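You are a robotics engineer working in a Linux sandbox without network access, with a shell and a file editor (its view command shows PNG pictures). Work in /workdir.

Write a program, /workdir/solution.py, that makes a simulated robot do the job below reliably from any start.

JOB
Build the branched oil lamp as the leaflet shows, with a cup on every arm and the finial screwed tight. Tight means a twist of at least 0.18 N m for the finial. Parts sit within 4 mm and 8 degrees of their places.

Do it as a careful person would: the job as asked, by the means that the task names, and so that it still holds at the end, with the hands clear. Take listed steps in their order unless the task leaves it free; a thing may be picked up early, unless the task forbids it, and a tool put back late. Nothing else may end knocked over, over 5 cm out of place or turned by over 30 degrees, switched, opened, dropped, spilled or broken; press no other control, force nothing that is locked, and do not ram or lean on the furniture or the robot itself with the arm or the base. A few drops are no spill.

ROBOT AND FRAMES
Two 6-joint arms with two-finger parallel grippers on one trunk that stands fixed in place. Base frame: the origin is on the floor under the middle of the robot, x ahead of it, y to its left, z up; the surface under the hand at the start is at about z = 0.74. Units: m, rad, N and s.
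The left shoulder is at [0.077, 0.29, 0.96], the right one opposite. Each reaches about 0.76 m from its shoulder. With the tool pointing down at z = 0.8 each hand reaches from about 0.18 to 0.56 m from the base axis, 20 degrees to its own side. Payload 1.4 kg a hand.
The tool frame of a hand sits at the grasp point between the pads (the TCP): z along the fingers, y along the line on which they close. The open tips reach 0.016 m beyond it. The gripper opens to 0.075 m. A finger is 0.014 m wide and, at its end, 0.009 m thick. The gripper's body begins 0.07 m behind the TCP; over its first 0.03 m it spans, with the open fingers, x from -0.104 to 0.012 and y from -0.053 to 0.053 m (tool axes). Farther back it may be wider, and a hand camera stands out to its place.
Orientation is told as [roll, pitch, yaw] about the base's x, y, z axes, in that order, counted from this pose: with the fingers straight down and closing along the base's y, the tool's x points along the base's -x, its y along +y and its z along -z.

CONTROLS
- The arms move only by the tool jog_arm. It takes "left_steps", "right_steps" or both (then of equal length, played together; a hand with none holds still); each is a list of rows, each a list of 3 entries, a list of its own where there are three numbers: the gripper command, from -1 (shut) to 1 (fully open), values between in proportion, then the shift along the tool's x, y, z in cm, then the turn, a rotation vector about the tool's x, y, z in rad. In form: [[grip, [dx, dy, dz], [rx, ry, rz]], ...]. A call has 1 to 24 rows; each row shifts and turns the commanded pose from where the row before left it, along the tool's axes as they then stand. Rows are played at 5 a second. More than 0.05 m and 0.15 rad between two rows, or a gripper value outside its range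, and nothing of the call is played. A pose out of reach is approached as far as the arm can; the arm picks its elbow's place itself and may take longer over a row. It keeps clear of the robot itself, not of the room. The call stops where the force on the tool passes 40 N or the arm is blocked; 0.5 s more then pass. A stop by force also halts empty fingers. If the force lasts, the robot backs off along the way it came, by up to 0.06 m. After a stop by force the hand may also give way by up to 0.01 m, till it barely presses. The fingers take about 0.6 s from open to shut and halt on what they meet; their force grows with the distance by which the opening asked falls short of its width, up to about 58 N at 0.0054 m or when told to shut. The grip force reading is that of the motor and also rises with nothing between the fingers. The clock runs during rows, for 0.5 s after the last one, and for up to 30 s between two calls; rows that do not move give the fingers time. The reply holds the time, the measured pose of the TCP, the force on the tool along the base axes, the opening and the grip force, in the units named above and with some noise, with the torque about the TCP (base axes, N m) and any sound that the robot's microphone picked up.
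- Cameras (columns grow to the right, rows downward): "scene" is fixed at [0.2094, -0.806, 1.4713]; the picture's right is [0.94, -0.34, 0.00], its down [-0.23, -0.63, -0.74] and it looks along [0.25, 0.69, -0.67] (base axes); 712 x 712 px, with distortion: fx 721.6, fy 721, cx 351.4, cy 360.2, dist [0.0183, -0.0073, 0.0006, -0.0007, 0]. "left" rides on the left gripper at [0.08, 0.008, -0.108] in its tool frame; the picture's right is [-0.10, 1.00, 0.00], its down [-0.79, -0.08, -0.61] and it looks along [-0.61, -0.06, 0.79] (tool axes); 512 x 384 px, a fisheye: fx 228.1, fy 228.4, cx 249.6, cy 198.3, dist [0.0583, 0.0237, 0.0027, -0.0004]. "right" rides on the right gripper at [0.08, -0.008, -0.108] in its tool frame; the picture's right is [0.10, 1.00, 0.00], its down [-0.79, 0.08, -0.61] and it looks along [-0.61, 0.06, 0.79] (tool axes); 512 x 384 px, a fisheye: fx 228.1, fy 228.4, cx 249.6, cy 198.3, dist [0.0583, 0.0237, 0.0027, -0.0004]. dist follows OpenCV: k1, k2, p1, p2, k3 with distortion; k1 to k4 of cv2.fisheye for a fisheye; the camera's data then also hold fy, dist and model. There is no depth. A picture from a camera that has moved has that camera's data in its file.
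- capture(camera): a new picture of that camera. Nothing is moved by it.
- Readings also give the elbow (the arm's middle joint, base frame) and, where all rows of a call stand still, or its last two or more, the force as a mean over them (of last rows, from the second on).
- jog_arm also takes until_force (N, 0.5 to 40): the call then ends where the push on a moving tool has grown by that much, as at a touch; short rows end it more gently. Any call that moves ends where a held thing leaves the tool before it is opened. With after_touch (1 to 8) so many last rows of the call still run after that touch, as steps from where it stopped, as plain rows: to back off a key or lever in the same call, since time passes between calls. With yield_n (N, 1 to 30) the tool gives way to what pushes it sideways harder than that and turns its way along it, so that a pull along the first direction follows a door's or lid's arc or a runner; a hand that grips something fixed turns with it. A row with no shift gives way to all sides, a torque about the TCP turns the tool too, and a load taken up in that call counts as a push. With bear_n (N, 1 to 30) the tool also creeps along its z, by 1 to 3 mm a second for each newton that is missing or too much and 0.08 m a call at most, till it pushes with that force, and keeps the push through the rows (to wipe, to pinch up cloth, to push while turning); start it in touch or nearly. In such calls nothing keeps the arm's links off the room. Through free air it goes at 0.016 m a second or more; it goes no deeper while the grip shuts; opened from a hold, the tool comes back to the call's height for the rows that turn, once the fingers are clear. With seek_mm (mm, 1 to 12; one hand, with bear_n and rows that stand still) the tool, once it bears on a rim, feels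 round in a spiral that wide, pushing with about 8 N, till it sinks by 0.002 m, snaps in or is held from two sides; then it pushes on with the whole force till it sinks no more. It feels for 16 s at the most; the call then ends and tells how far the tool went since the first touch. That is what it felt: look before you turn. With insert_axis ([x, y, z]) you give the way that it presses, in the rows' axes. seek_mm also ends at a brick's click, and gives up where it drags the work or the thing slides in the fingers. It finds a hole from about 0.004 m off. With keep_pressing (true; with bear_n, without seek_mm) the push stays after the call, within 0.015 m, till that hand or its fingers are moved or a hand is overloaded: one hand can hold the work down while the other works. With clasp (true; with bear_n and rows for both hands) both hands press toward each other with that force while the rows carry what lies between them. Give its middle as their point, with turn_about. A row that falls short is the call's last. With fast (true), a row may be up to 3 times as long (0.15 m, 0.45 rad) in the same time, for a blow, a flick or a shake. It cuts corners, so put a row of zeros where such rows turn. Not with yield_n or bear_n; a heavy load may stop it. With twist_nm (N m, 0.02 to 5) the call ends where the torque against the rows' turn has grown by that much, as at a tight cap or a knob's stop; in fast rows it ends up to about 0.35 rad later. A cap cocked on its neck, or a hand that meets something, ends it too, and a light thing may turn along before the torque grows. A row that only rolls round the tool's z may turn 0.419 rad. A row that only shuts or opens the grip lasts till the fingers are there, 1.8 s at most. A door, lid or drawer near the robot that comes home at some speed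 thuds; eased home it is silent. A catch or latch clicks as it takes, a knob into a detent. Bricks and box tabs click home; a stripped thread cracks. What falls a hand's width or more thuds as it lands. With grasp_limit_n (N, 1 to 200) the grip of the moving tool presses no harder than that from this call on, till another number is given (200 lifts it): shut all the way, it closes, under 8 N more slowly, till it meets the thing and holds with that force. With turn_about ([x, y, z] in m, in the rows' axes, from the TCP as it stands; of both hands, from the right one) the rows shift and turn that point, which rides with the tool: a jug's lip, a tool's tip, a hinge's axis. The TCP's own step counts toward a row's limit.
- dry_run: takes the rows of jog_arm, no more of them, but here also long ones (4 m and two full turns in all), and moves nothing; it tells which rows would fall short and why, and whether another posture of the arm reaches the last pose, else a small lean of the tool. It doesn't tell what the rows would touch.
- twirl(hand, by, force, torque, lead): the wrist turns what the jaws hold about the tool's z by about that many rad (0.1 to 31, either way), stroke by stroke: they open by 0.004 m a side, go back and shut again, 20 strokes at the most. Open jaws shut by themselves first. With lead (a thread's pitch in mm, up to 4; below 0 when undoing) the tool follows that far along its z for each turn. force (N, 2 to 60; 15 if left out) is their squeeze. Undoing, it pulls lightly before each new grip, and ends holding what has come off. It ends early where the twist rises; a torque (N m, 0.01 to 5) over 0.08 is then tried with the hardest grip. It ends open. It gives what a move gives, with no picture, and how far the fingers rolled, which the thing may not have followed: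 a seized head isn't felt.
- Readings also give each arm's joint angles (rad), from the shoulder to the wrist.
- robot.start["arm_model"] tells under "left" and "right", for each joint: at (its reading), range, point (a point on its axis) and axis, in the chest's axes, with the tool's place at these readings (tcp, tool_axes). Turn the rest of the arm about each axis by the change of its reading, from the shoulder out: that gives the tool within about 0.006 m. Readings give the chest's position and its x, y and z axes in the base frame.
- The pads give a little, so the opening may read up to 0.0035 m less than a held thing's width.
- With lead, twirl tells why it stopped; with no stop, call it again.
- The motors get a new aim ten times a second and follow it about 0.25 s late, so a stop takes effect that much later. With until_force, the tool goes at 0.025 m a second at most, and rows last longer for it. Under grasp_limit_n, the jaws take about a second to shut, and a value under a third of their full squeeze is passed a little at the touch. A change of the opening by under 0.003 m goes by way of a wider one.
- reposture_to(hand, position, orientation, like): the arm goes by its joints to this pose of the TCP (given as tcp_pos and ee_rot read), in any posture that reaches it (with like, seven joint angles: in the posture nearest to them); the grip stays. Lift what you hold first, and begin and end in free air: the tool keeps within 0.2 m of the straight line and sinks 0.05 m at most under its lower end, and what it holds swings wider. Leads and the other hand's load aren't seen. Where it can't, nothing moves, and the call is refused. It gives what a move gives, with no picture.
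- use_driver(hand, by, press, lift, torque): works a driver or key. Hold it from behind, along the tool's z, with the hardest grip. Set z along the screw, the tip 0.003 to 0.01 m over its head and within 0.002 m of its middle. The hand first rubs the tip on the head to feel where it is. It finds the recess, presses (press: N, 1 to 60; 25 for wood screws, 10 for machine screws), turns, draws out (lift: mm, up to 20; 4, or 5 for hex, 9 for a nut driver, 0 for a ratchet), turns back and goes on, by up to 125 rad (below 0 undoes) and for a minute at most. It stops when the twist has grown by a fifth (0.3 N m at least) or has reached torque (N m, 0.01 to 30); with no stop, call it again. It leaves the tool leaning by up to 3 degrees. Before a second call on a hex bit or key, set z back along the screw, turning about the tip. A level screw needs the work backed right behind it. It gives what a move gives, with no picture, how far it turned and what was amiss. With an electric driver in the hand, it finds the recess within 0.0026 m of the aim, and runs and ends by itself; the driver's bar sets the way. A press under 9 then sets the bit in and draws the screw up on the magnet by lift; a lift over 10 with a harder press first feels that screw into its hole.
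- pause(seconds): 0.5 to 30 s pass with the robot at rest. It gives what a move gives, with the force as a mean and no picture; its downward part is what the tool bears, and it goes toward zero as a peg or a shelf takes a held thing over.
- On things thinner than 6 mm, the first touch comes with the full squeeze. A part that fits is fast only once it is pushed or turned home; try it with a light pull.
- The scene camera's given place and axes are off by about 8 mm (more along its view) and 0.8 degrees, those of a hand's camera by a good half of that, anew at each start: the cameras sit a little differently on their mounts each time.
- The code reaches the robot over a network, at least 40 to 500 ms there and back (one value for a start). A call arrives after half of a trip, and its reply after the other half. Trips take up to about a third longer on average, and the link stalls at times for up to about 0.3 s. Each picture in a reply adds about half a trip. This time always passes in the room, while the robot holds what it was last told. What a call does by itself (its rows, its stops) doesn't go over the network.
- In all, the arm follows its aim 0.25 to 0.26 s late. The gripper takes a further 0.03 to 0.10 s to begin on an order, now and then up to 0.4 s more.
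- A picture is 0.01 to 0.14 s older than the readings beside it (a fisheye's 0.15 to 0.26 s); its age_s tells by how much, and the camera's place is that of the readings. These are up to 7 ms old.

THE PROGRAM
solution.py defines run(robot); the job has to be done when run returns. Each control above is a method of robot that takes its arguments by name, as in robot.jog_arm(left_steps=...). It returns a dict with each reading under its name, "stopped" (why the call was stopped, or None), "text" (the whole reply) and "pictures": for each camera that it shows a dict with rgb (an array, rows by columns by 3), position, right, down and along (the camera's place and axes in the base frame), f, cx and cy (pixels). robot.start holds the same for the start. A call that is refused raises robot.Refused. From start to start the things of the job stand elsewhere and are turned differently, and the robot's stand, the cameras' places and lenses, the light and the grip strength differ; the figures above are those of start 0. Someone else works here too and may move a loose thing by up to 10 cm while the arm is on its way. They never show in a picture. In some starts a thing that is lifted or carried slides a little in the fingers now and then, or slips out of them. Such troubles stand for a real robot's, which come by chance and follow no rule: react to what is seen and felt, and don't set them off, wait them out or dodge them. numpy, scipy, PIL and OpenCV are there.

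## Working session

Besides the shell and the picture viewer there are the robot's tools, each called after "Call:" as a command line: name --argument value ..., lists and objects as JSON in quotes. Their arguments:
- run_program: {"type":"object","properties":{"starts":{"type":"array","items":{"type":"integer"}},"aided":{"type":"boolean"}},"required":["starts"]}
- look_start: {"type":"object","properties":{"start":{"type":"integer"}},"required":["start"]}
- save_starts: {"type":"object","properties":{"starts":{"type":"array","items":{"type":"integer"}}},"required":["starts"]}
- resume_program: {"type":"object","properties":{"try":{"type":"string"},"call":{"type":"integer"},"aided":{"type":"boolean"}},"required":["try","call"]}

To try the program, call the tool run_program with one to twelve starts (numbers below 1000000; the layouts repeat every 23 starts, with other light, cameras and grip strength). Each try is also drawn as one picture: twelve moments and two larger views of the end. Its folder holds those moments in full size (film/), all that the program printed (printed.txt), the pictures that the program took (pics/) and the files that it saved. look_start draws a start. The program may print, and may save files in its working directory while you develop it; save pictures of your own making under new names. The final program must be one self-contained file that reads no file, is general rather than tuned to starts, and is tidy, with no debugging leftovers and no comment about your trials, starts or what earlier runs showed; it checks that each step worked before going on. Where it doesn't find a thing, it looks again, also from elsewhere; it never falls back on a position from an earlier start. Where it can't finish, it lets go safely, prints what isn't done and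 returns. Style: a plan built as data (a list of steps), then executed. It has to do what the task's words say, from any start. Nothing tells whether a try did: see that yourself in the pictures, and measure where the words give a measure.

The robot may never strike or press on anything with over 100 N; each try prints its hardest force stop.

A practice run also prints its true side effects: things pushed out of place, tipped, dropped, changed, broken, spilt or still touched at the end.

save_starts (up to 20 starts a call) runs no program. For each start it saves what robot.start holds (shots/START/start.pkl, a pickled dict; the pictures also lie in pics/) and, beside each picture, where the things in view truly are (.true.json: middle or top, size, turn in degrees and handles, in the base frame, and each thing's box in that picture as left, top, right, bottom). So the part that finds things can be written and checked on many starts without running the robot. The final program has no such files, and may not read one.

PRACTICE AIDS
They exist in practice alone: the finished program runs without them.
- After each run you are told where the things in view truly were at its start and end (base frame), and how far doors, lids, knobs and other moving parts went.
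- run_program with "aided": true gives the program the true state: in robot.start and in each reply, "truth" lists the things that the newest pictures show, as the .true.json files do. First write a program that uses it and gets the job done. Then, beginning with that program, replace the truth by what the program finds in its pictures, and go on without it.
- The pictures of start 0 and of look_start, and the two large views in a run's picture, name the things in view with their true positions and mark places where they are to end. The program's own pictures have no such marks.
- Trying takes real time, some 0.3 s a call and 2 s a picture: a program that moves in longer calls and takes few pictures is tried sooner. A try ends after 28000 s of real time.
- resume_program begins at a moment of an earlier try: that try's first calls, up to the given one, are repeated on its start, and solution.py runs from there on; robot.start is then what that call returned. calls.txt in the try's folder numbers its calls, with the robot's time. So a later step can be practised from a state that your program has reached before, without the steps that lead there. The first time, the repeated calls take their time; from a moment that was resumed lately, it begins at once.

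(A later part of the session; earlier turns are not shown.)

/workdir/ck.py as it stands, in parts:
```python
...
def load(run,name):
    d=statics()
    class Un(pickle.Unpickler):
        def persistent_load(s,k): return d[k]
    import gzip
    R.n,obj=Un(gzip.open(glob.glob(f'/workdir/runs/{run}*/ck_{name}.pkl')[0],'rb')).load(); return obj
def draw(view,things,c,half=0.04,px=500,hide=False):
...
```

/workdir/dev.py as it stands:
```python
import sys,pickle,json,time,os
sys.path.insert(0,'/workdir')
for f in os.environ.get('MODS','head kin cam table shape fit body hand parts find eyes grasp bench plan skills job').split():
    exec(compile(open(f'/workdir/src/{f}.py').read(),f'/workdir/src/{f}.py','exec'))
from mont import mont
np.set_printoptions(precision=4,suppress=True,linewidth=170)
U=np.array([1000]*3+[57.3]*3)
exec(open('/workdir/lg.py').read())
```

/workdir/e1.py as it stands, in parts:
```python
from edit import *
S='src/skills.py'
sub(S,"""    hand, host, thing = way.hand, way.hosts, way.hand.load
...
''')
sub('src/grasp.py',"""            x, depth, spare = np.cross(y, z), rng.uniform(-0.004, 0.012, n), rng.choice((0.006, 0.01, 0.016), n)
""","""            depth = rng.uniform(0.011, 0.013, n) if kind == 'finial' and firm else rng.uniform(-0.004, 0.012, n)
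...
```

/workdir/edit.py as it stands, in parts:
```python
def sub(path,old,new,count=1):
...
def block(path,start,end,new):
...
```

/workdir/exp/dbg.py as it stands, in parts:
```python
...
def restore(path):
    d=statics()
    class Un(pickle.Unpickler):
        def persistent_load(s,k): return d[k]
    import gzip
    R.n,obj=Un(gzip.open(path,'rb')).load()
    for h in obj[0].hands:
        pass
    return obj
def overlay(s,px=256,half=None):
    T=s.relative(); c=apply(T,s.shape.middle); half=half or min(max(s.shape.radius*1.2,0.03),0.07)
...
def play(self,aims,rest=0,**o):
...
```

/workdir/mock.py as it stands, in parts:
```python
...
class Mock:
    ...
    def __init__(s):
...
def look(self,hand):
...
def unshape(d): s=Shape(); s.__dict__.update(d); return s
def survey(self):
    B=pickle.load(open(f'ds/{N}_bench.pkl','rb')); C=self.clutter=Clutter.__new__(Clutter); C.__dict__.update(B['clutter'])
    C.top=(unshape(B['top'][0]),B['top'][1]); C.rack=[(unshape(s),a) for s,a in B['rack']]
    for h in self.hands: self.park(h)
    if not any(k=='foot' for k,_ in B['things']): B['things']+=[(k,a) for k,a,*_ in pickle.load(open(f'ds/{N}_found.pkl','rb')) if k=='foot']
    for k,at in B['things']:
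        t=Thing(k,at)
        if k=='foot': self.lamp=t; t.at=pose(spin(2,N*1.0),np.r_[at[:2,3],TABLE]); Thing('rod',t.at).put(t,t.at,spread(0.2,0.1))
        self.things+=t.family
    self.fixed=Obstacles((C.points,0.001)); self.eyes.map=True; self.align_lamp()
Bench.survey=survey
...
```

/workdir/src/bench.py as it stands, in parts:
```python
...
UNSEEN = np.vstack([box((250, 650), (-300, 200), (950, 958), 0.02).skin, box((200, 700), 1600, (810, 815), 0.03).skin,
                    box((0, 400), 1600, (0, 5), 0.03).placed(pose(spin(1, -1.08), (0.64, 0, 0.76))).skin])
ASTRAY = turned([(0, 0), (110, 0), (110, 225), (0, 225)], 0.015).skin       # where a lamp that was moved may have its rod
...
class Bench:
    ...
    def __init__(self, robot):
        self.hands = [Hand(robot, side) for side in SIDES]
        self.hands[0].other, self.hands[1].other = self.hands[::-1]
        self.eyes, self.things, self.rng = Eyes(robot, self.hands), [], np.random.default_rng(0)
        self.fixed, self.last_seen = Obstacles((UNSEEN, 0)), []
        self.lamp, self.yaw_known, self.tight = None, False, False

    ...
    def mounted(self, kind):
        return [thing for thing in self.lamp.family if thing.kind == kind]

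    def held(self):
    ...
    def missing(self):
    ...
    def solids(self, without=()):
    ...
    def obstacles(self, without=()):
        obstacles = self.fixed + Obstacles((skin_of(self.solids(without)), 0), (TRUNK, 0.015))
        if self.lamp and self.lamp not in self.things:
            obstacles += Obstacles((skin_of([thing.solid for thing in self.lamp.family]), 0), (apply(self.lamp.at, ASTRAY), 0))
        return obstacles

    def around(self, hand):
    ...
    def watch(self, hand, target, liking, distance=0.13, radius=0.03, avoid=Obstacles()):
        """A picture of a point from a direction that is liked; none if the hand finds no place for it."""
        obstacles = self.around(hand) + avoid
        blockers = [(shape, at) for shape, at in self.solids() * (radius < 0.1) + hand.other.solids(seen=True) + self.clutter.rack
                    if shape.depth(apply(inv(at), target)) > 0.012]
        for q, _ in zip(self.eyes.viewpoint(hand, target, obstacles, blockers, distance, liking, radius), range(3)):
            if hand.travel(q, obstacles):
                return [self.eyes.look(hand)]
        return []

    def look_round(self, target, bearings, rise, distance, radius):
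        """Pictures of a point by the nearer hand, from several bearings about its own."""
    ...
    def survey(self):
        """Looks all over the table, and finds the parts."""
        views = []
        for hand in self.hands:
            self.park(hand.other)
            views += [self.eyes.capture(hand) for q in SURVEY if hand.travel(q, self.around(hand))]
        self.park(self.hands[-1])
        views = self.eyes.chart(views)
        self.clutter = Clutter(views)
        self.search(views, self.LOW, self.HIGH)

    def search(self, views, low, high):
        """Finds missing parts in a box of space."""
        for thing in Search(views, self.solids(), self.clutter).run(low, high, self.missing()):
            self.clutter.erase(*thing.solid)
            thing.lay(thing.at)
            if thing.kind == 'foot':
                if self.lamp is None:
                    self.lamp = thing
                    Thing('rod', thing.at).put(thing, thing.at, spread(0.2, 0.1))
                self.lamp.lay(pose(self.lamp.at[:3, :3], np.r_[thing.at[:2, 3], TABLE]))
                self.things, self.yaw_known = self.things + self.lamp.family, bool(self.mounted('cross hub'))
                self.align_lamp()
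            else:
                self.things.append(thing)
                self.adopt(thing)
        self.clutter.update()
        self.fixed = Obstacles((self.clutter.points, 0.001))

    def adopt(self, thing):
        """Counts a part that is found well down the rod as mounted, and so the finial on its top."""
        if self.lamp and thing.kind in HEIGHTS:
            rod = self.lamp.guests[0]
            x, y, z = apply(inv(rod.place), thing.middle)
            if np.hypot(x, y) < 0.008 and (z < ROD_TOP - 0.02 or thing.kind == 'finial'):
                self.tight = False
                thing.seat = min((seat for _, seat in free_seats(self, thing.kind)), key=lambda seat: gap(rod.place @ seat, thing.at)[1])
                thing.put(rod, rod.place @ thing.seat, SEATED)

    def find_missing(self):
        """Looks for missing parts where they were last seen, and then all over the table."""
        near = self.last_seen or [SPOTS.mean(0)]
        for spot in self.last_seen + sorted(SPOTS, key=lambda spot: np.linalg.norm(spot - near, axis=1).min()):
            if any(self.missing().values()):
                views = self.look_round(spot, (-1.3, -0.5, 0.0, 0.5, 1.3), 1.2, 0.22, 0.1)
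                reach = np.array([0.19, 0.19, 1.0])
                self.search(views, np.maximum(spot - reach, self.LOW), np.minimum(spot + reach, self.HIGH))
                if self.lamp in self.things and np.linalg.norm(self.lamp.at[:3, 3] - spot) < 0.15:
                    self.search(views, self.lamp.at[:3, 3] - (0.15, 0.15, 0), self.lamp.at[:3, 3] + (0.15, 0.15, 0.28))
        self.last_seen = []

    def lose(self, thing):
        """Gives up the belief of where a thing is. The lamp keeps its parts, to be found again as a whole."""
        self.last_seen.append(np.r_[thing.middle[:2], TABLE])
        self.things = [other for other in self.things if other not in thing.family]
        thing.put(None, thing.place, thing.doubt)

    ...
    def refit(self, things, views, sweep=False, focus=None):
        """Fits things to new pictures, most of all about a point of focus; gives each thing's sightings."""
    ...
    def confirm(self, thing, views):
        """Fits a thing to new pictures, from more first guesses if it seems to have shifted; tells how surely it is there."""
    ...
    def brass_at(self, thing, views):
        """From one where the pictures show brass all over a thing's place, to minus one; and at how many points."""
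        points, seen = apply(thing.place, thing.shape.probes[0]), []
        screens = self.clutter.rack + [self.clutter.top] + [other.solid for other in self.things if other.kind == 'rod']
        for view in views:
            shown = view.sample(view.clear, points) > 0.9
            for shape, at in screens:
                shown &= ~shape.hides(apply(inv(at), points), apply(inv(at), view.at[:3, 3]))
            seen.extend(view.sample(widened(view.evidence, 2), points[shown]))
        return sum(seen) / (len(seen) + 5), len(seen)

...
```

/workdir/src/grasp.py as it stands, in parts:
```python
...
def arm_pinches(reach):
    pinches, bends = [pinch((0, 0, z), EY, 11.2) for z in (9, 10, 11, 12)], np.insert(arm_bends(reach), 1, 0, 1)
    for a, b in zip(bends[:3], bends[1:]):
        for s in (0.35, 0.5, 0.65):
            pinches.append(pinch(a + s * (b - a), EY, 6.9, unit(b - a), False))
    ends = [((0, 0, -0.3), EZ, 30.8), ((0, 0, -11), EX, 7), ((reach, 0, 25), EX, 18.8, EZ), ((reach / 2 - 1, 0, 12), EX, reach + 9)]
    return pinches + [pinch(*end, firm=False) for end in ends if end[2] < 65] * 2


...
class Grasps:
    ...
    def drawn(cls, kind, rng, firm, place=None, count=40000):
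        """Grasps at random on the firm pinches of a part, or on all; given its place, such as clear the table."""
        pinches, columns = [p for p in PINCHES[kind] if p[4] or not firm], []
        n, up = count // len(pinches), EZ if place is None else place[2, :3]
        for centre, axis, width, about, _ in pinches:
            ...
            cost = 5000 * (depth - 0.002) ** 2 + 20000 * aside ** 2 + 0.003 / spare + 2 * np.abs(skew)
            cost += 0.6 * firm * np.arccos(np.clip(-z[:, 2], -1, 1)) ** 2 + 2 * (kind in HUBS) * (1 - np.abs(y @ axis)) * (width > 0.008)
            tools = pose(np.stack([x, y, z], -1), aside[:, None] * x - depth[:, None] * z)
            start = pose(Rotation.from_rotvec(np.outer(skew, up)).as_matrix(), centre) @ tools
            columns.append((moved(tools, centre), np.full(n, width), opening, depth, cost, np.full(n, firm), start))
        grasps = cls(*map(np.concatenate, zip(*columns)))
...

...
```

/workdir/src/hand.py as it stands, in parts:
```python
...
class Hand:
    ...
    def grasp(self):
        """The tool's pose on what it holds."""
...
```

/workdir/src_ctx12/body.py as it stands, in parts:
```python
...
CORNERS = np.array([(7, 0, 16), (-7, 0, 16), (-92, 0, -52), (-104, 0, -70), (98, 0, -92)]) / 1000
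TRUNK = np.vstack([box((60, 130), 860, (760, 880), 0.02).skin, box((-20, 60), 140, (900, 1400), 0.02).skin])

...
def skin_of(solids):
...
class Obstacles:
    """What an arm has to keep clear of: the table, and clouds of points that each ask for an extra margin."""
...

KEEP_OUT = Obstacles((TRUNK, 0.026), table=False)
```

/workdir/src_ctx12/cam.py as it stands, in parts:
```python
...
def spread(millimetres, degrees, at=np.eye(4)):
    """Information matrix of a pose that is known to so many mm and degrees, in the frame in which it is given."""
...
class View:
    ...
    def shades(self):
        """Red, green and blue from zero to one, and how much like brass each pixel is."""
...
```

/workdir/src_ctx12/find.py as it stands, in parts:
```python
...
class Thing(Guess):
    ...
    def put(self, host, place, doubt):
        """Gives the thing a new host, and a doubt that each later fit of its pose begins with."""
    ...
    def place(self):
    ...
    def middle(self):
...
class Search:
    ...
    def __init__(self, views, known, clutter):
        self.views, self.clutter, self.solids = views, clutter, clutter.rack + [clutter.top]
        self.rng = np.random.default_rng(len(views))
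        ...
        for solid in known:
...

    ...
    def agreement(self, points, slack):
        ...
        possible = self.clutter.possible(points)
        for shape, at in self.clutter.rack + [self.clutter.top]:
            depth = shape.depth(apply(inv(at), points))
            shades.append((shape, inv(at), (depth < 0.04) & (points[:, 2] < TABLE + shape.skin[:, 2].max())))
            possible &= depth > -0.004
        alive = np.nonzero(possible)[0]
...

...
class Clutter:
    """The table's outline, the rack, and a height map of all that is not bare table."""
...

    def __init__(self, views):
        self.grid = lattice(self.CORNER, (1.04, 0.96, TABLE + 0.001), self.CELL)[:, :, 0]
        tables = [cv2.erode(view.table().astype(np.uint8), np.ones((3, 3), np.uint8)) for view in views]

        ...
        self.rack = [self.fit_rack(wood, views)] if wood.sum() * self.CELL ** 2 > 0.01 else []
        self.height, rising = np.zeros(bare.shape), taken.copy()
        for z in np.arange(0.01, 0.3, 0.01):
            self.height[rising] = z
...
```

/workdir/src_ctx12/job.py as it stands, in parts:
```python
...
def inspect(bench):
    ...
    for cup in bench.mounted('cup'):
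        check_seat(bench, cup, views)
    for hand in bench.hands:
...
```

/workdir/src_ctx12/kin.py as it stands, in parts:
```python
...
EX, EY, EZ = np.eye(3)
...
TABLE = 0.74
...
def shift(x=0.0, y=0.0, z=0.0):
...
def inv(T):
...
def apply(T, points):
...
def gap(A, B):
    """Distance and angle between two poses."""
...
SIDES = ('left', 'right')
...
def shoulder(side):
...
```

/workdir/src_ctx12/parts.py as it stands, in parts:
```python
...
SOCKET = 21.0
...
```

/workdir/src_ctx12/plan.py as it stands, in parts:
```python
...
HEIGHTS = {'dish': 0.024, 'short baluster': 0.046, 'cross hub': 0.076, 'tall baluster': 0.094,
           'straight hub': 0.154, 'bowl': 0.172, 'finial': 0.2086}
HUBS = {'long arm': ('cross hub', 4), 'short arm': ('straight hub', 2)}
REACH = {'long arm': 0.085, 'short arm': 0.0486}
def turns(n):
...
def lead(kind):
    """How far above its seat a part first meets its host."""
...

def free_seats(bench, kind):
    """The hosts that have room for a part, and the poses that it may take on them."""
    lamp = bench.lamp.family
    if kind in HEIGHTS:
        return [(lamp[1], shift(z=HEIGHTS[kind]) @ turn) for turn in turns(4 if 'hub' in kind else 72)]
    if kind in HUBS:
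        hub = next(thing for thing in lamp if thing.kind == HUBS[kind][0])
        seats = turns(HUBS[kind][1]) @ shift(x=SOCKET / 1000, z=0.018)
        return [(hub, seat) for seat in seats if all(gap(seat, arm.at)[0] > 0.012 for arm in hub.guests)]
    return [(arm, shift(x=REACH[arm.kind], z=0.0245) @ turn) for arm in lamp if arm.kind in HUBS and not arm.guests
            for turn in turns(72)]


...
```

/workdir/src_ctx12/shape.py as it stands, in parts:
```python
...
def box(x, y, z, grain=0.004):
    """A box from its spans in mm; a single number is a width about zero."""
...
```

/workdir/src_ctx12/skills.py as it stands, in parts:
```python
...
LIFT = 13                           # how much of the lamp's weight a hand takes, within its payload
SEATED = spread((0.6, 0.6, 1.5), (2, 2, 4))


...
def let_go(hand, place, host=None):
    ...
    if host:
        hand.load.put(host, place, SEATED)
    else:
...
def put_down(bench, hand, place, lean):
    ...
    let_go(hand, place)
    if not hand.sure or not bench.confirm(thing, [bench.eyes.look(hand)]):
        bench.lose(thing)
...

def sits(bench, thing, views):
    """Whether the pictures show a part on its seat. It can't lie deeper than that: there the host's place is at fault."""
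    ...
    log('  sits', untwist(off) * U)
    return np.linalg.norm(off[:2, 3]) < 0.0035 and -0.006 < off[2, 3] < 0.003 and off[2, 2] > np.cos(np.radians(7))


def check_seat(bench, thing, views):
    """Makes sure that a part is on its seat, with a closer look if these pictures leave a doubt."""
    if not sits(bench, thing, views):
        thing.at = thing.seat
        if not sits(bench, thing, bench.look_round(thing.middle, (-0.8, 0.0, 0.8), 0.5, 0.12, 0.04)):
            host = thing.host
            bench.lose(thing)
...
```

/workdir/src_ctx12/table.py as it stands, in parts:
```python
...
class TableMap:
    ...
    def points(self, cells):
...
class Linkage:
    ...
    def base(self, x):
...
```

```bash
cd /workdir; export OMP_NUM_THREADS=1; cat > /tmp/e.py <<'EOF'
exec(open('/workdir/edit.py').read())
# trunk
sub('src/body.py',"TRUNK = np.vstack([box((60, 130), 860, (760, 880), 0.02).skin, box((-20, 60), 140, (900, 1400), 0.02).skin])",
"""BEAM = box((-100, 168), 860, (785, 858), 0.04)                              # what the shoulders stand on
TRUNK = np.vstack([box((60, 168), 860, (745, 858), 0.01).skin, box((20, 85), 190, (860, 1400), 0.02).skin])
PEDESTALS = np.array([shoulder(side) + z * EZ for side in SIDES for z in np.arange(-0.1, 0.05, 0.01)])""")
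sub('src/body.py',"KEEP_OUT = Obstacles((TRUNK, 0.026), table=False)","KEEP_OUT = Obstacles((TRUNK, 0), (PEDESTALS, 0.044), table=False)")
sub('src/bench.py',"""        obstacles = self.fixed + Obstacles((skin_of(self.solids(without)), 0), (TRUNK, 0.015))
        if self.lamp and self.lamp not in self.things:
            obstacles += Obstacles((skin_of([thing.solid for thing in self.lamp.family]), 0), (apply(self.lamp.at, ASTRAY), 0))
        return obstacles
""","""        return self.fixed + Obstacles((skin_of(self.solids(without)), 0), (self.astray, 0))
""")
sub('src/bench.py',"self.fixed, self.last_seen = Obstacles((UNSEEN, 0)), []","self.fixed, self.last_seen, self.astray = Obstacles((UNSEEN, 0), (TRUNK, 0)), [], np.zeros((0, 3))")
sub('src/bench.py',"self.fixed = Obstacles((self.clutter.points, 0.001))","self.fixed = Obstacles((self.clutter.points, 0.001), (apply(self.clutter.base, TRUNK), 0))\n        if not any(self.missing().values()):\n            self.astray = np.zeros((0, 3))")
sub('src/bench.py',"self.clutter = Clutter(views)","self.clutter = Clutter(views, self.hands[0].linkage.base(self.hands[0].linkage.numbers))")
sub('src/bench.py','''        """Gives up the belief of where a thing is. The lamp keeps its parts, to be found again as a whole."""
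        self.last_seen.append(np.r_[thing.middle[:2], TABLE])
''','''        """Gives up the belief of where a thing is, but keeps clear of that place. The lamp is found again as a whole."""
        self.last_seen.append(np.r_[thing.middle[:2], TABLE])
        if thing not in self.held():
            self.astray = np.vstack([self.astray, skin_of([member.solid for member in thing.family])]
                                    + [apply(thing.at, ASTRAY)] * (thing is self.lamp))
''')
s=open('src/bench.py').read().replace("self.clutter.rack + [self.clutter.top]","self.clutter.screens + [self.clutter.top]").replace("+ self.clutter.rack","+ self.clutter.screens"); open('src/bench.py','w').write(s)
block('src/bench.py',"    def adopt(self, thing):","    def find_missing(self):",'''    def adopt(self, thing):
        """Counts a part that is found on its seat as mounted; so too one well down the rod, and the finial on its top."""
        highest = 0.012 if thing.kind == 'finial' else max(lead(thing.kind) - 0.035, 0.005)
        for host, seat in sorted(free_seats(self, thing.kind), key=lambda entry: gap(entry[0].place @ entry[1], thing.at)[1]):
            x, y, z = thing.middle - apply(host.place @ seat, thing.shape.middle)
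            if np.hypot(x, y) < 0.008 and -0.01 < z < highest:
                self.tight, thing.seat = False, seat
                return thing.put(host, host.place @ seat, play(thing.kind))
        return None

''')
sub('src/plan.py','''    lamp = bench.lamp.family
    if kind in HEIGHTS:
        return [(lamp[1], shift(z=HEIGHTS[kind]) @ turn) for turn in turns(4 if 'hub' in kind else 72)]
    if kind in HUBS:
        hub = next(thing for thing in lamp if thing.kind == HUBS[kind][0])
        seats = turns(HUBS[kind][1]) @ shift(x=SOCKET / 1000, z=0.018)
        return [(hub, seat) for seat in seats if all(gap(seat, arm.at)[0] > 0.012 for arm in hub.guests)]
    return [(arm, shift(x=REACH[arm.kind], z=0.0245) @ turn) for arm in lamp if arm.kind in HUBS and not arm.guests
            for turn in turns(72)]
''','''    if kind in HEIGHTS:
        return [(rod, shift(z=HEIGHTS[kind]) @ turn) for rod in bench.mounted('rod') for turn in turns(4 if 'hub' in kind else 72)]
    if kind in HUBS:
        seats = turns(HUBS[kind][1]) @ shift(x=SOCKET / 1000, z=0.018)
        return [(hub, seat) for hub in bench.mounted(HUBS[kind][0]) for seat in seats
                if all(gap(seat, arm.at)[0] > 0.012 for arm in hub.guests)]
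    return [(arm, shift(x=reach, z=0.0245) @ turn) for name, reach in REACH.items() for arm in bench.mounted(name)
            for turn in turns(72) if not arm.guests]
''')
sub('src/plan.py','''def free_seats(''','''def play(kind):
    """How far a mounted part may lie off its seat. Those on the rod lie flat on each other."""
    return spread((0.6, 0.6, 1.5), (0.4, 0.4, 4) if kind in HEIGHTS else (2, 2, 4))


def free_seats(''')
sub('src/bench.py',"return [thing for thing in self.lamp.family if thing.kind == kind]","return [thing for thing in self.lamp.family if thing.kind == kind] if self.lamp else []")
sub('src/skills.py',"SEATED = spread((0.6, 0.6, 1.5), (2, 2, 4))\n","")
sub('src/skills.py',"hand.load.put(host, place, SEATED)","hand.load.put(host, place, play(hand.load.kind))")
# occlusion
sub('src/find.py',"views, clutter, clutter.rack + [clutter.top]","views, clutter, clutter.screens + [clutter.top]")
sub('src/find.py',"""        for shape, at in self.clutter.rack + [self.clutter.top]:
            depth = shape.depth(apply(inv(at), points))
            shades.append((shape, inv(at), (depth < 0.04) & (points[:, 2] < TABLE + shape.skin[:, 2].max())))
""","""        for shape, at in self.clutter.screens + [self.clutter.top]:
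            depth, top = shape.depth(apply(inv(at), points)), apply(at, shape.skin)[:, 2].max()
            shades.append((shape, inv(at), (depth < 0.04 + 0.5 * (top - TABLE)) & (points[:, 2] < top)))
""")
sub('src/find.py',"    def __init__(self, views):\n        self.grid","    def __init__(self, views, base):\n        self.grid")
sub('src/find.py',"        self.height, rising = np.zeros(bare.shape), taken.copy()\n","        self.base, self.screens = base, self.rack + [(BEAM, base)]\n        self.height, rising = np.zeros(bare.shape), taken.copy()\n")
# disc pinch
sub('src/grasp.py',"((reach, 0, 25), EX, 18.8, EZ)","((reach, 0, 23.6), EX, 18.8, EZ)")
sub('src/grasp.py',"""            cost += 0.6 * firm * np.arccos(np.clip(-z[:, 2], -1, 1)) ** 2 + 2 * (kind in HUBS) * (1 - np.abs(y @ axis)) * (width > 0.008)
""","""            cost += 0.6 * firm * np.arccos(np.clip(-z[:, 2], -1, 1)) ** 2
            if kind in HUBS and about is EZ:        # an arm's thin disc is easily missed, most of all from its flat side
                cost += 2 * (1 - np.abs(y @ axis)) + 500 * np.maximum(depth - 0.013 + 0.006 * np.abs(z[:, 2]), 0)
""")
# checks
sub('src/skills.py',"if not hand.sure or not bench.confirm(thing, [bench.eyes.look(hand)]):","if not hand.sure or bench.confirm(thing, [bench.eyes.look(hand)]) < 0.8:")
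sub('src/skills.py',"return np.linalg.norm(off[:2, 3]) < 0.0035 and -0.006 < off[2, 3] < 0.003 and off[2, 2] > np.cos(np.radians(7))",
 "return np.linalg.norm(off[:2, 3]) < 0.0035 + slack and -0.006 < off[2, 3] < 0.003 + slack and off[2, 2] > np.cos(0.12 + 30 * slack)")
sub('src/skills.py',"def sits(bench, thing, views):","def sits(bench, thing, views, slack):")
sub('src/skills.py',"""def check_seat(bench, thing, views):""","""def check_seat(bench, thing, views, slack=0.0):""")
sub('src/skills.py',"""    if not sits(bench, thing, views):
        thing.at = thing.seat
        if not sits(bench, thing, bench.look_round(thing.middle, (-0.8, 0.0, 0.8), 0.5, 0.12, 0.04)):
""","""    if not sits(bench, thing, views, slack):
        thing.at, views = thing.seat, bench.look_round(thing.middle, (-0.8, 0.0, 0.8), 0.5, 0.12, 0.04)
        bench.refit([thing.host], views)
        if not sits(bench, thing, views, slack):
""")
sub('src/job.py',"check_seat(bench, cup, views)","check_seat(bench, cup, views, 0.003)")
s=open('mock.py').read()
s=s.replace("C.rack=[(unshape(s),a) for s,a in B['rack']]","C.rack=[(unshape(s),a) for s,a in B['rack']]; C.base=np.eye(4); C.screens=C.rack+[(BEAM,C.base)]").replace("self.fixed=Obstacles((C.points,0.001))","self.fixed=Obstacles((C.points,0.001),(TRUNK,0))"); open('mock.py','w').write(s)
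s=open('ck.py').read()
s=s.replace("'rb')).load(); return obj","""'rb')).load()
    b=obj[0]; C=b.clutter
    if not hasattr(C,'base'):
        C.base=b.hands[0].linkage.base(b.hands[0].linkage.numbers); C.screens=C.rack+[(BEAM,C.base)]; b.astray=np.zeros((0,3)); b.fixed=Obstacles((C.points,0.001),(apply(C.base,TRUNK),0))
    return obj"""); open('ck.py','w').write(s)
EOF
python3 /tmp/e.py; grep -n "^play\|_play\|def play" exp/dbg.py src/*.py; python3 u20.py
```

```text
exp/dbg.py:73:_play=Hand.play
exp/dbg.py:74:def play(self,aims,rest=0,**o):
exp/dbg.py:75:    q0,c0=self.q,inverse(self.side,self.command)[0]; r=_play(self,aims,rest,**o)
src/hand.py:103:    def play(self, aims, rest=0, **options):
src/plan.py:26:def play(kind):
[True, True, True, True] [array([0.21, 0.23, 0.74])] {'foot': 0, 'dish': 0, 'short baluster': 0, 'tall baluster': 0, 'cross hub': 0, 'straight hub': 0, 'long arm': 1, 'short arm': 0, 'cup': 0, 'bowl': 0, 'finial': 0}
lump 1681 [171.25 181.92 701.25] [221.25 271.92 783.75]
usual 1.06 0.28 [199.83 218.99 741.94] [0.27 0.86 0.42]
leaning 1.4 0.81 [198.04 220.05 740.84] [0.36 0.04 0.93]
tumbled 1.2 0.41 [198.54 221.37 745.32] [ 0.07  0.36 -0.93]
[np.float64(0.27), np.float64(0.29), np.float64(0.81)]
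```

```bash
cd /workdir; ls; wc -l src/*.py; grep -n "SEATED\|play(" src/*.py exp/dbg.py mock.py ck.py | head -50
```

```text
build.sh
ck.py
crops.py
dev.py
dim.py
ds
e1.py
edit.py
exp
fits.py
held.py
lg.py
lg.sh
mk.sh
mkbench.py
mkds.py
mock.py
mockall.sh
mont.py
ov.py
ovs.py
picks.py
pics
replay.py
runs
s10.py
s11.py
s12.py
s13.py
s14.py
s15.py
s7.py
s8.py
s9.py
sdbg.py
shots
solution.py
src
src_ctx10
src_ctx11
src_ctx12
src_ctx4
src_ctx7
src_ctx8
start0
study1.py
study2.py
study3.py
study4.py
study5.py
study6.py
t1.py
t10.py
t11.py
t12.py
t13.py
t14.py
t15.py
t16.py
t17.py
t18.py
t19.py
t2.py
t20.py
t21.py
t22.py
t23.py
t24.py
t3.py
t4.py
t5.py
t6.py
t7.py
t8.py
t9.py
tdet.py
u1.py
u10.py
u11.py
u12.py
u13.py
u14.py
u15.py
u16.py
u17.py
u18.py
u19.py
u2.py
u20.py
u21.py
u22.py
u23.py
u3.py
u4.py
u5.py
u6.py
u7.py
u8.py
u9.py
v
vw.py
why.py
   211 src/bench.py
    81 src/body.py
   166 src/cam.py
    95 src/eyes.py
   333 src/find.py
   144 src/fit.py
   106 src/grasp.py
   228 src/hand.py
    12 src/head.py
   174 src/job.py
   146 src/kin.py
    59 src/parts.py
   364 src/plan.py
   166 src/shape.py
   422 src/skills.py
   219 src/table.py
  2926 total
src/bench.py:117:                return thing.put(host, host.place @ seat, play(thing.kind))
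src/hand.py:103:    def play(self, aims, rest=0, **options):
src/hand.py:185:        return self.play(self.aims(corners), 1, **options)
src/hand.py:218:            if not self.play(trail[1:], 1):
src/hand.py:223:            self.play(self.aims(inverse(self.side, np.array(trail[:max(came, 1)][:-4:-1]))[0]), 1)
src/hand.py:228:        return self.play([], 2, **options)
src/plan.py:26:def play(kind):
src/skills.py:91:        hand.load.put(host, place, play(hand.load.kind))
exp/dbg.py:74:def play(self,aims,rest=0,**o):
exp/dbg.py:75:    q0,c0=self.q,inverse(self.side,self.command)[0]; r=_play(self,aims,rest,**o)
```

```bash
cd /workdir; cat src/plan.py
```

```text
# ---------------------------------------------------------------- where the parts belong

ROD_TOP = 0.218
HEIGHTS = {'dish': 0.024, 'short baluster': 0.046, 'cross hub': 0.076, 'tall baluster': 0.094,
           'straight hub': 0.154, 'bowl': 0.172, 'finial': 0.2086}
HUBS = {'long arm': ('cross hub', 4), 'short arm': ('straight hub', 2)}
REACH = {'long arm': 0.085, 'short arm': 0.0486}


def turns(n):
    return pose(spin(2, np.arange(n) * 2 * np.pi / n))


def lead(kind):
    """How far above its seat a part first meets its host."""
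    return ROD_TOP - HEIGHTS[kind] if kind in HEIGHTS else 0.0157 if kind in HUBS else 0.0075


def hover(kind):
    """How far above its host a part is brought through free air."""
    return 0.009 if kind == 'finial' else 0.025


def play(kind):
    """How far a mounted part may lie off its seat. Those on the rod lie flat on each other."""
    return spread((0.6, 0.6, 1.5), (0.4, 0.4, 4) if kind in HEIGHTS else (2, 2, 4))


def free_seats(bench, kind):
    """The hosts that have room for a part, and the poses that it may take on them."""
    if kind in HEIGHTS:
        return [(rod, shift(z=HEIGHTS[kind]) @ turn) for rod in bench.mounted('rod') for turn in turns(4 if 'hub' in kind else 72)]
    if kind in HUBS:
        seats = turns(HUBS[kind][1]) @ shift(x=SOCKET / 1000, z=0.018)
        return [(hub, seat) for hub in bench.mounted(HUBS[kind][0]) for seat in seats
                if all(gap(seat, arm.at)[0] > 0.012 for arm in hub.guests)]
    return [(arm, shift(x=reach, z=0.0245) @ turn) for name, reach in REACH.items() for arm in bench.mounted(name)
            for turn in turns(72) if not arm.guests]


# ---------------------------------------------------------------- choosing grasps

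SLACK = 0.007                       # how much wider than a part the fingers open to let it go
STROKE = 2.3                        # how far the wrist turns the finial in one go
STANDOFF = 0.06                     # how far before a grasp the careful moves begin


class Stop:
    """Tool poses, one for each candidate of a plan, where a hand has to stand clear of obstacles.

    Obstacles without a table are given in a part's axes, and only the gripper counts against them."""
    LEAST, ENOUGH = 0.002, 0.008

    def __init__(self, hand, tools, width, obstacles):
        self.hand, self.tools, self.width, self.obstacles = hand, tools, np.minimum(width, Hand.OPEN), obstacles

    def strain(self, index, grace):
        """How awkward the poses are for the arm; infinite where it can't stand."""
        if not self.obstacles.table:
            return 0.0
        tools = self.tools[index]
        q, room = self.hand.rough_joints(tools)
        room = room + 20 * grace
        lowest = (tools[:, 2, :3] @ CORNERS.T).min(1) + tools[:, 2, 3] - np.abs(tools[:, 2, 1]) * self.width[index] / 2
        return np.where((room > 0.08) & (lowest > TABLE), 0.03 / np.maximum(room - 0.04, 0.04)
                        + 0.1 * np.abs(q[:, 4] - np.pi / 2), np.inf)

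    def room(self, index):
        hand, tools, width = self.hand, self.tools[index], self.width[index]
        if not self.obstacles.table:
            return self.obstacles.room(gripper(hand.side, tools, width), self.ENOUGH, -0.001)
        q = hand.joints(tools)[0]
        return np.minimum(self.obstacles.room(hand.solids(q, width), self.ENOUGH, -0.001),
                          hand.off_trunk(q, width, self.ENOUGH, -0.001))


def sift(cost, stops, wanted=10, patience=4000, grace=0.0):
    """The candidates that pass all stops, with that much grace, the best first, and their costs."""
    index = np.nonzero(np.isfinite(cost))[0]
    cost = cost[index]
    for stop in stops:
        cost = cost + stop.strain(index, grace) / np.sqrt(len(stops))
        index, cost = index[np.isfinite(cost)], cost[np.isfinite(cost)]
    room, tried = np.zeros(len(index)), np.arange(min(patience, len(index)))
    ranks = np.argsort(cost)[tried + ((tried / patience) ** 2 * (len(index) - len(tried))).astype(int)]
    for batch in np.split(ranks, [50, 150, 300, 600, 1000, 1500, 2200, 3000]):
        room[batch] = Stop.ENOUGH
        for stop in stops:
            batch = batch[room[batch] > Stop.LEAST]
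            if len(batch):
                room[batch] = np.minimum(room[batch], stop.room(index[batch]) + grace)
        if (room > Stop.LEAST).sum() >= 3 * wanted or (room > 0.005).sum() >= wanted:
            break
    cost = cost + 0.0025 / np.maximum(room, 1e-6)
    passed = np.nonzero(room > Stop.LEAST)[0]
    passed = passed[np.argsort(cost[passed])]
    return index[passed], cost[passed]


class Snug(Stop):
    """The fingers on a part, or drawn back from it: they may come as close as they like, but must not touch."""

    def __init__(self, hand, thing, grasps, back=0.0):
        skin = apply(inv(thing.place), skin_of([member.solid for member in thing.family]))
        super().__init__(hand, drawn_back(grasps.tools, back), grasps.width + (SLACK - 0.002 if back else 0.002),
                         Obstacles((skin, 0), table=False))

    def room(self, index):
        room = self.obstacles.room(gripper(self.hand.side, self.tools[index], self.width[index]), 0.001, -0.003) + 0.0005
        return np.where(room > 0, self.ENOUGH, self.LEAST + room)


def taking(bench, hand, thing, grasps, grace=0.0):
    """The stops of a hand that takes a part from where it is; with grace, it may come that much closer to things."""
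    tools, obstacles = thing.place @ grasps.start, bench.obstacles().wider(-grace)
    return [Stop(hand, drawn_back(tools, back), grasps.opening, obstacles) for back in (0, STANDOFF, 0.025)] + [
        Snug(hand, thing, grasps), Stop(hand, moved(tools, 0.04 * EZ), grasps.width, bench.obstacles(thing.family))]


class Mount:
    """How parts get mounted: with which grasps, on which seats, and let go how far above them.

    Once a part is on the rod, the hand may pivot about its pads, so that the rod passes the gripper's body."""
    PIVOT_HEIGHT = 0.16

    def __init__(self, hand, kind, grasps, hosts, seats, drop, pivot):
        self.hand, self.kind, self.grasps, self.hosts, self.seats = hand, kind, grasps, hosts, seats
        self.drop, self.pivot, self.cost = drop, pivot, grasps.cost + 25 * drop + 0.4 * (pivot != 0) + 0.3 * np.abs(pivot)

    def __getitem__(self, k):
        return Mount(self.hand, self.kind, self.grasps[k], *(np.asarray(a)[k] for a in (self.hosts, self.seats, self.drop, self.pivot)))

    @classmethod
    def drawn(cls, bench, hand, kind, grasps):
        hosts, seats = map(np.array, zip(*free_seats(bench, kind)))
        rng, n, low = bench.rng, len(grasps), HEIGHTS.get(kind, 1) < 0.1
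        which = rng.integers(0, len(seats), n)
        drop = low * np.maximum(rng.uniform(-0.03, 0.04, n), 0)
        lean = np.arctan2(-grasps.tools[:, 2, 0], -grasps.tools[:, 2, 2])
        pivot = low * (rng.random(n) < 0.7) * (lean - rng.uniform(0.98, 1.25, n))
        return cls(hand, kind, grasps, hosts[which], seats[which], drop, pivot)

    @property
    def turning(self):
        """The height over its seat at which the hand pivots about the part."""
        return np.maximum(self.PIVOT_HEIGHT - HEIGHTS.get(self.kind, 1) - self.grasps.pinch[..., 2], self.drop)

    def aim(self, height, turn=np.eye(4)):
        """The tool's pose with the held part at a height over its seat."""
        return moved(self.hosts.place @ self.seats, height * EZ) @ turn @ self.hand.grasp

    @property
    def height(self):
        """How far the held part is above its seat."""
        return (self.hand.tool - self.aim(0))[2, 3]

    @property
    def mouth(self):
        """Where the part first meets its host."""
        return (self.hosts.place @ self.seats)[:3, 3] + lead(self.kind) * (self.kind not in HUBS) * EZ

    def path(self):
        """Points all over the arm and the part, wherever they go while it is mounted."""
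        tools = [stop.tools[0] for stop in self[None].stops(self.hand.load, None) if type(stop) is Stop]
        return skin_of([solid for q in self.hand.joints(np.array(tools))[0] for solid in self.hand.bulk(q)])

    def stops(self, thing, obstacles):
        places = {host: host.place for host in set(self.hosts)}
        seats, hand, grasps = np.reshape([places[host] for host in self.hosts], (-1, 4, 4)) @ self.seats, self.hand, self.grasps
        after, turning = grasps.pivoted(self.pivot), self.turning

        def stop(grasps, height, back=0.0, slack=0.0, turn=0.0):
            tools = drawn_back(moved(seats, np.multiply.outer(height, EZ)) @ pose(spin(2, -turn)) @ grasps.tools, back)
            return Stop(hand, tools, grasps.width + slack, obstacles)

        stops = [stop(after, self.drop, slack=SLACK), stop(grasps, lead(self.kind) + hover(self.kind))]
        if self.kind == 'finial':
            stops += [stop(grasps, 0.003, slack=SLACK, turn=share * STROKE) for share in (1.1, 0.75, 0.5, 0.25)]
        else:
            stops += [stop(grasps, turning), stop(after, turning), stop(after, (turning + self.drop) / 2),
                      stop(after, self.drop, 0.02, SLACK), stop(after, self.drop, 0.045, SLACK)]
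        if self.kind in HUBS:                       # the rod must not stand between the fingers
            stops.append(stop(after, self.drop, slack=-after.width))
        return stops + [Snug(hand, thing, after, back) for back in (0, 0.012, 0.024)]


def plan_mounts(bench, hand, thing, grasps, stops=(), wanted=10):
    """Ways to mount a part with some of these grasps, which also pass some more stops; the best first."""
    mounts = Mount.drawn(bench, hand, thing.kind, grasps)
    stops = mounts.stops(thing, bench.obstacles([thing])) + list(stops)
    index, mounts.cost = sift(mounts.cost, stops, wanted, grace=0.0025 * (thing.host is hand))
    return [(cost, mounts[k]) for k, cost in zip(index, mounts.cost)]


def plan_direct(bench, hand, thing):
    """Ways for one hand to mount a part, after picking it up if it has not yet."""
    if thing.host is hand:
        return plan_mounts(bench, hand, thing, hand.hold.as_held(hand).repeated(4000)) if hand.hold.firm else []
    grasps = Grasps.drawn(thing.kind, bench.rng, True, thing.place)
    return plan_mounts(bench, hand, thing, grasps, taking(bench, hand, thing, grasps))


class Laden(Stop):
    """A stop at which the part in the hand has to be clear of the obstacles too."""

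    def __init__(self, hand, thing, places, grasps, obstacles):
        super().__init__(hand, places @ grasps.tools, grasps.width, obstacles)
        self.places, self.shape = places, thing.shape

    def room(self, index):
        cargo = self.obstacles.room([(self.shape, self.places[index])], self.ENOUGH + 0.004, self.LEAST)
        return np.minimum(super().room(index), cargo - 0.004)


def any_grasps(bench, hand, thing, grace=0.0):
    """Grasps by which a part can be lifted, or the one by which it is held; and the stops on the way to them."""
    if thing.host is hand:
        return hand.hold.as_held(hand).repeated(1), []
    grasps = Grasps.drawn(thing.kind, bench.rng, False, thing.place, 80000)
    return grasps, taking(bench, hand, thing, grasps, grace)


def plan_pass(bench, giver, thing):
    """A way to pass a part to the other hand, which can then mount it: the two grasps and the part's place in the air."""
    gives, stops = any_grasps(bench, giver, thing)
    if stops and not len(sift(gives.cost, stops, 1, 1500)[0]):
        return None
    mounts = plan_mounts(bench, giver.other, thing, Grasps.drawn(thing.kind, bench.rng, True), wanted=5)
    for take in [way.grasps for _, way in mounts[:1] + mounts[1::4][:2 if stops else 8]]:
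        bulk = [solid for back in (0, 0.015, 0.03, STANDOFF) for width in (take.width, take.opening)
                for solid in gripper(giver.other.side, drawn_back(take.tools, back), width)]
        near = Obstacles((skin_of(bulk), 0.002 if stops else 0.0), table=False)
        apart = [Stop(giver, drawn_back(gives.tools, back), gives.width + SLACK, near) for back in (0, 0.015, 0.04)]
        for k in sift(gives.cost, apart[:1] + stops + apart[1:], 4, 1500)[0][:9:3]:
            place = meeting(bench, giver, thing, gives[k], take)
            if place is not None:
                return gives[k], take, place
    return None


def meeting(bench, giver, thing, give, take, n=100000):
    """The best place at which both hands can hold a part at once, if there is one."""
    rng, taker, obstacles = bench.rng, giver.other, bench.obstacles([thing]).wider(0.012)
    R, middles = Rotation.random(n, rng).as_matrix(), rng.uniform((0.26, -0.12, 0.07), (0.54, 0.3, 0.3), (n, 3))
    places = pose(R, middles + TABLE * EZ - R @ thing.shape.middle)
    places = places[taker.rough_joints(places @ take.tools)[1] > 0.12]
    places = places[giver.rough_joints(places @ give.tools)[1] > 0.12]
    stops = [Stop(hand, drawn_back(places @ grasp.tools, back), np.full(len(places), grasp.opening), obstacles)
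             for hand, grasp, back in ((taker, take, 0), (giver, give, 0.05), (taker, take, STANDOFF))]
    stops.append(Laden(giver, thing, places, give.repeated(len(places)), obstacles))
    for place in places[sift(3 * places[:, 2, 3], stops, 8, 600)[0]]:
        q = {hand: hand.joints(place @ grasp.tools)[0] for hand, grasp in ((giver, give), (taker, take))}
        limbs = {hand: Obstacles((skin_of(hand.solids(q[hand])), 0), table=False) for hand in q}
        if all(limbs[hand.other].room(hand.solids(q[hand][None])[-len(LIMBS):])[0] > 0.02 for hand in q):
            return place
    return None


# ---------------------------------------------------------------- making room

SWAY = 0.02 * EY                    # how far the lamp slides to and fro while it is turned


def workplace(bench):
    """Where the lamp is best built: the right hand reaches all its seats there, and the left hand the cups'."""
    shape, at = bench.clutter.top
    spots = np.c_[np.arange(0.36, 0.5, 0.002), np.full(70, -0.11), np.full(70, TABLE)]
    rims = spots[:, None] + 0.074 * spin(2, np.arange(12) * np.pi / 6)[:, :, 0] - 0.02 * EZ
    return spots[(shape.depth(apply(inv(at), rims)) < 0).all(1).argmax()]


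def lamp_zones(bench):
    """The room that the lamp needs, round the workplace and on its way there: lines on the table, and their radii."""
    return [(workplace(bench), workplace(bench), 0.115), (bench.lamp.at[:3, 3], workplace(bench), 0.088)]


def approach_zone(thing):
    """The room that the nearer hand needs to get at a part."""
    toward = min((shoulder(side) - thing.middle for side in SIDES), key=np.linalg.norm)
    return thing.middle, thing.middle + 0.3 * toward, 0.075


def leeway(zones, points):
    """How far the points lie outside these zones."""
    distances = []
    for start, end, radius in zones:
        way, offsets = (end - start)[:2], (points - start)[..., :2]
        along = np.clip(offsets @ way / (way @ way + 1e-9), 0, 1)
        distances.append(np.linalg.norm(offsets - along[..., None] * way, axis=-1) - radius)
    return np.min(distances, 0)


def free_spots(bench, thing, zones, count):
    """Spots on the table, outside the zones, that have room for a part and are handy for its hand; and their costs.

    Arms reach the right hand by way of the left one; cups may wait on either side till the lamp has arms."""
    rng, (top, at), radius = bench.rng, bench.clutter.top, thing.shape.radius
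    waits = thing.kind == 'cup' and not bench.mounted('long arm')
    sides = SIDES[:1] if thing.kind in HUBS else SIDES if waits else SIDES[1:]
    spots = rng.uniform((0.2, -0.62, TABLE), (0.62, 0.62, TABLE), (20000, 3))
    others = np.vstack([skin_of(bench.solids([thing])), bench.clutter.points])
    free = cKDTree(others[:, :2]).query(spots[:, :2])[0] - radius
    edge = (top.skin[:, :2].max(0) - np.abs(apply(inv(at), spots)[:, :2])).min(1) - radius
    aside = leeway(zones, spots) - radius
    far = np.min([np.abs(np.linalg.norm((spots - shoulder(side))[:, :2], axis=1) - 0.34) for side in sides], 0)
    cost = 12 * np.maximum(far - 0.06, 0) + 25 * np.maximum(0.05 - free, 0) + 15 * np.maximum(0.06 - aside, 0)
    cost += np.linalg.norm(spots - thing.middle, axis=1) + 20 * np.maximum(0.04 - edge, 0)
    cost += 100 * ((free < 0.008) | (edge < 0.005) | (aside < 0.01))
    chosen = np.argsort(cost)[(max((cost < 100).sum(), 50) * rng.random(count) ** 3).astype(int)]
    return spots[chosen], cost[chosen]


def resting_places(bench, thing, zones, grasps):
    """Free places on the table for a part in these grasps: their poses, leans and costs.

    An arm is laid on its side, or leant over so far that it lies down by itself; the other parts stand.
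    At need, a part that is in hand is set down just as it hangs in the fingers."""
    rng, shape, count = bench.rng, thing.shape, len(grasps)
    (spots, cost), yaws = free_spots(bench, thing, zones, count), spin(2, rng.uniform(-np.pi, np.pi, count))
    R, leans = yaws.copy(), np.zeros(count)
    if thing.kind in HUBS:
        side, leans = rng.integers(0, 2, count), np.maximum(rng.uniform(-0.8, 0.9, count), 0)
        R = R @ np.array([swing(down, -EZ) for down in shape.rests[:2]])[side]
        R = R @ spin(0, np.sign(shape.rests[side, 1]) * leans)
    anyhow = (rng.random(count) < 0.1) & bool(thing.host)
    R[anyhow] = (yaws @ DOWN @ inv(grasps.tools)[:, :3, :3])[anyhow]
    p, lift = spots - R @ shape.middle, anyhow * rng.uniform(0, 0.02, count)
    p[:, 2] = TABLE + lift - (R[:, 2] @ shape.skin[ConvexHull(shape.skin).vertices].T).min(1)
    return pose(R, p), leans * ~anyhow, cost + np.where(anyhow, 5 + 100 * lift, leans)


def plan_stagings(bench, hand, thing, zones, grace=0.0):
    """Ways for a hand to put a part somewhere handier: cost, grasp, place, and how far it leans there."""
    (grasps, stops), obstacles = any_grasps(bench, hand, thing, grace), bench.obstacles([thing])
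    index, cost = sift(grasps.cost, stops, 30) if stops else ([0], np.zeros(1))
    if not len(index):
        return []
    which = bench.rng.integers(0, len(index), 30000)
    grasps = grasps[index][which]
    places, leans, extra = resting_places(bench, thing, zones, grasps)
    stops = [Stop(hand, drawn_back(moved(places, 0.002 * EZ) @ grasps.tools, back), grasps.width + SLACK, obstacles)
             for back in (0, 0.045)] + [Laden(hand, thing, moved(places, 0.03 * EZ), grasps, obstacles)]
    return [(c, grasps[k], places[k], leans[k]) for k, c in zip(*sift(cost[which] + extra, stops, 5))]


def askew(place):
    """How far the lamp is turned from standing with its arms crosswise to the robot, as the hands reach them best."""
    return np.abs(wrap(4 * np.arctan2(place[..., 1, 0], place[..., 0, 0]) - np.pi)) / 4


def plan_slides(bench, hand):
    """Ways for a hand to slide the lamp to the workplace by its rod: cost, grasp and the place where it ends."""
    foot, obstacles = bench.lamp, bench.obstacles(bench.lamp.family)
    grasps = Grasps.drawn('foot', bench.rng, True, foot.at)
    turn = bench.rng.uniform(-0.8, 0.8, len(grasps))
    ends = pose(spin(2, turn) @ foot.at[:3, :3], workplace(bench))
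    halfway = pose(spin(2, turn / 2) @ foot.at[:3, :3], (foot.at[:3, 3] + workplace(bench)) / 2)
    stops = taking(bench, hand, foot, grasps) + [
        Stop(hand, drawn_back(places @ grasps.tools, back), grasps.width + SLACK, obstacles.wider(0.006))
        for places, back in ((ends, 0), (ends, 0.045), (halfway, 0), (moved(ends, SWAY), 0), (moved(ends, -SWAY), 0))]
    cost = grasps.cost + 25 * grasps.pinch[:, 2] + 0.3 * np.abs(turn) + 10 * askew(ends) ** 2
    return [(c, grasps[k], ends[k]) for k, c in zip(*sift(cost, stops, 5))]
```

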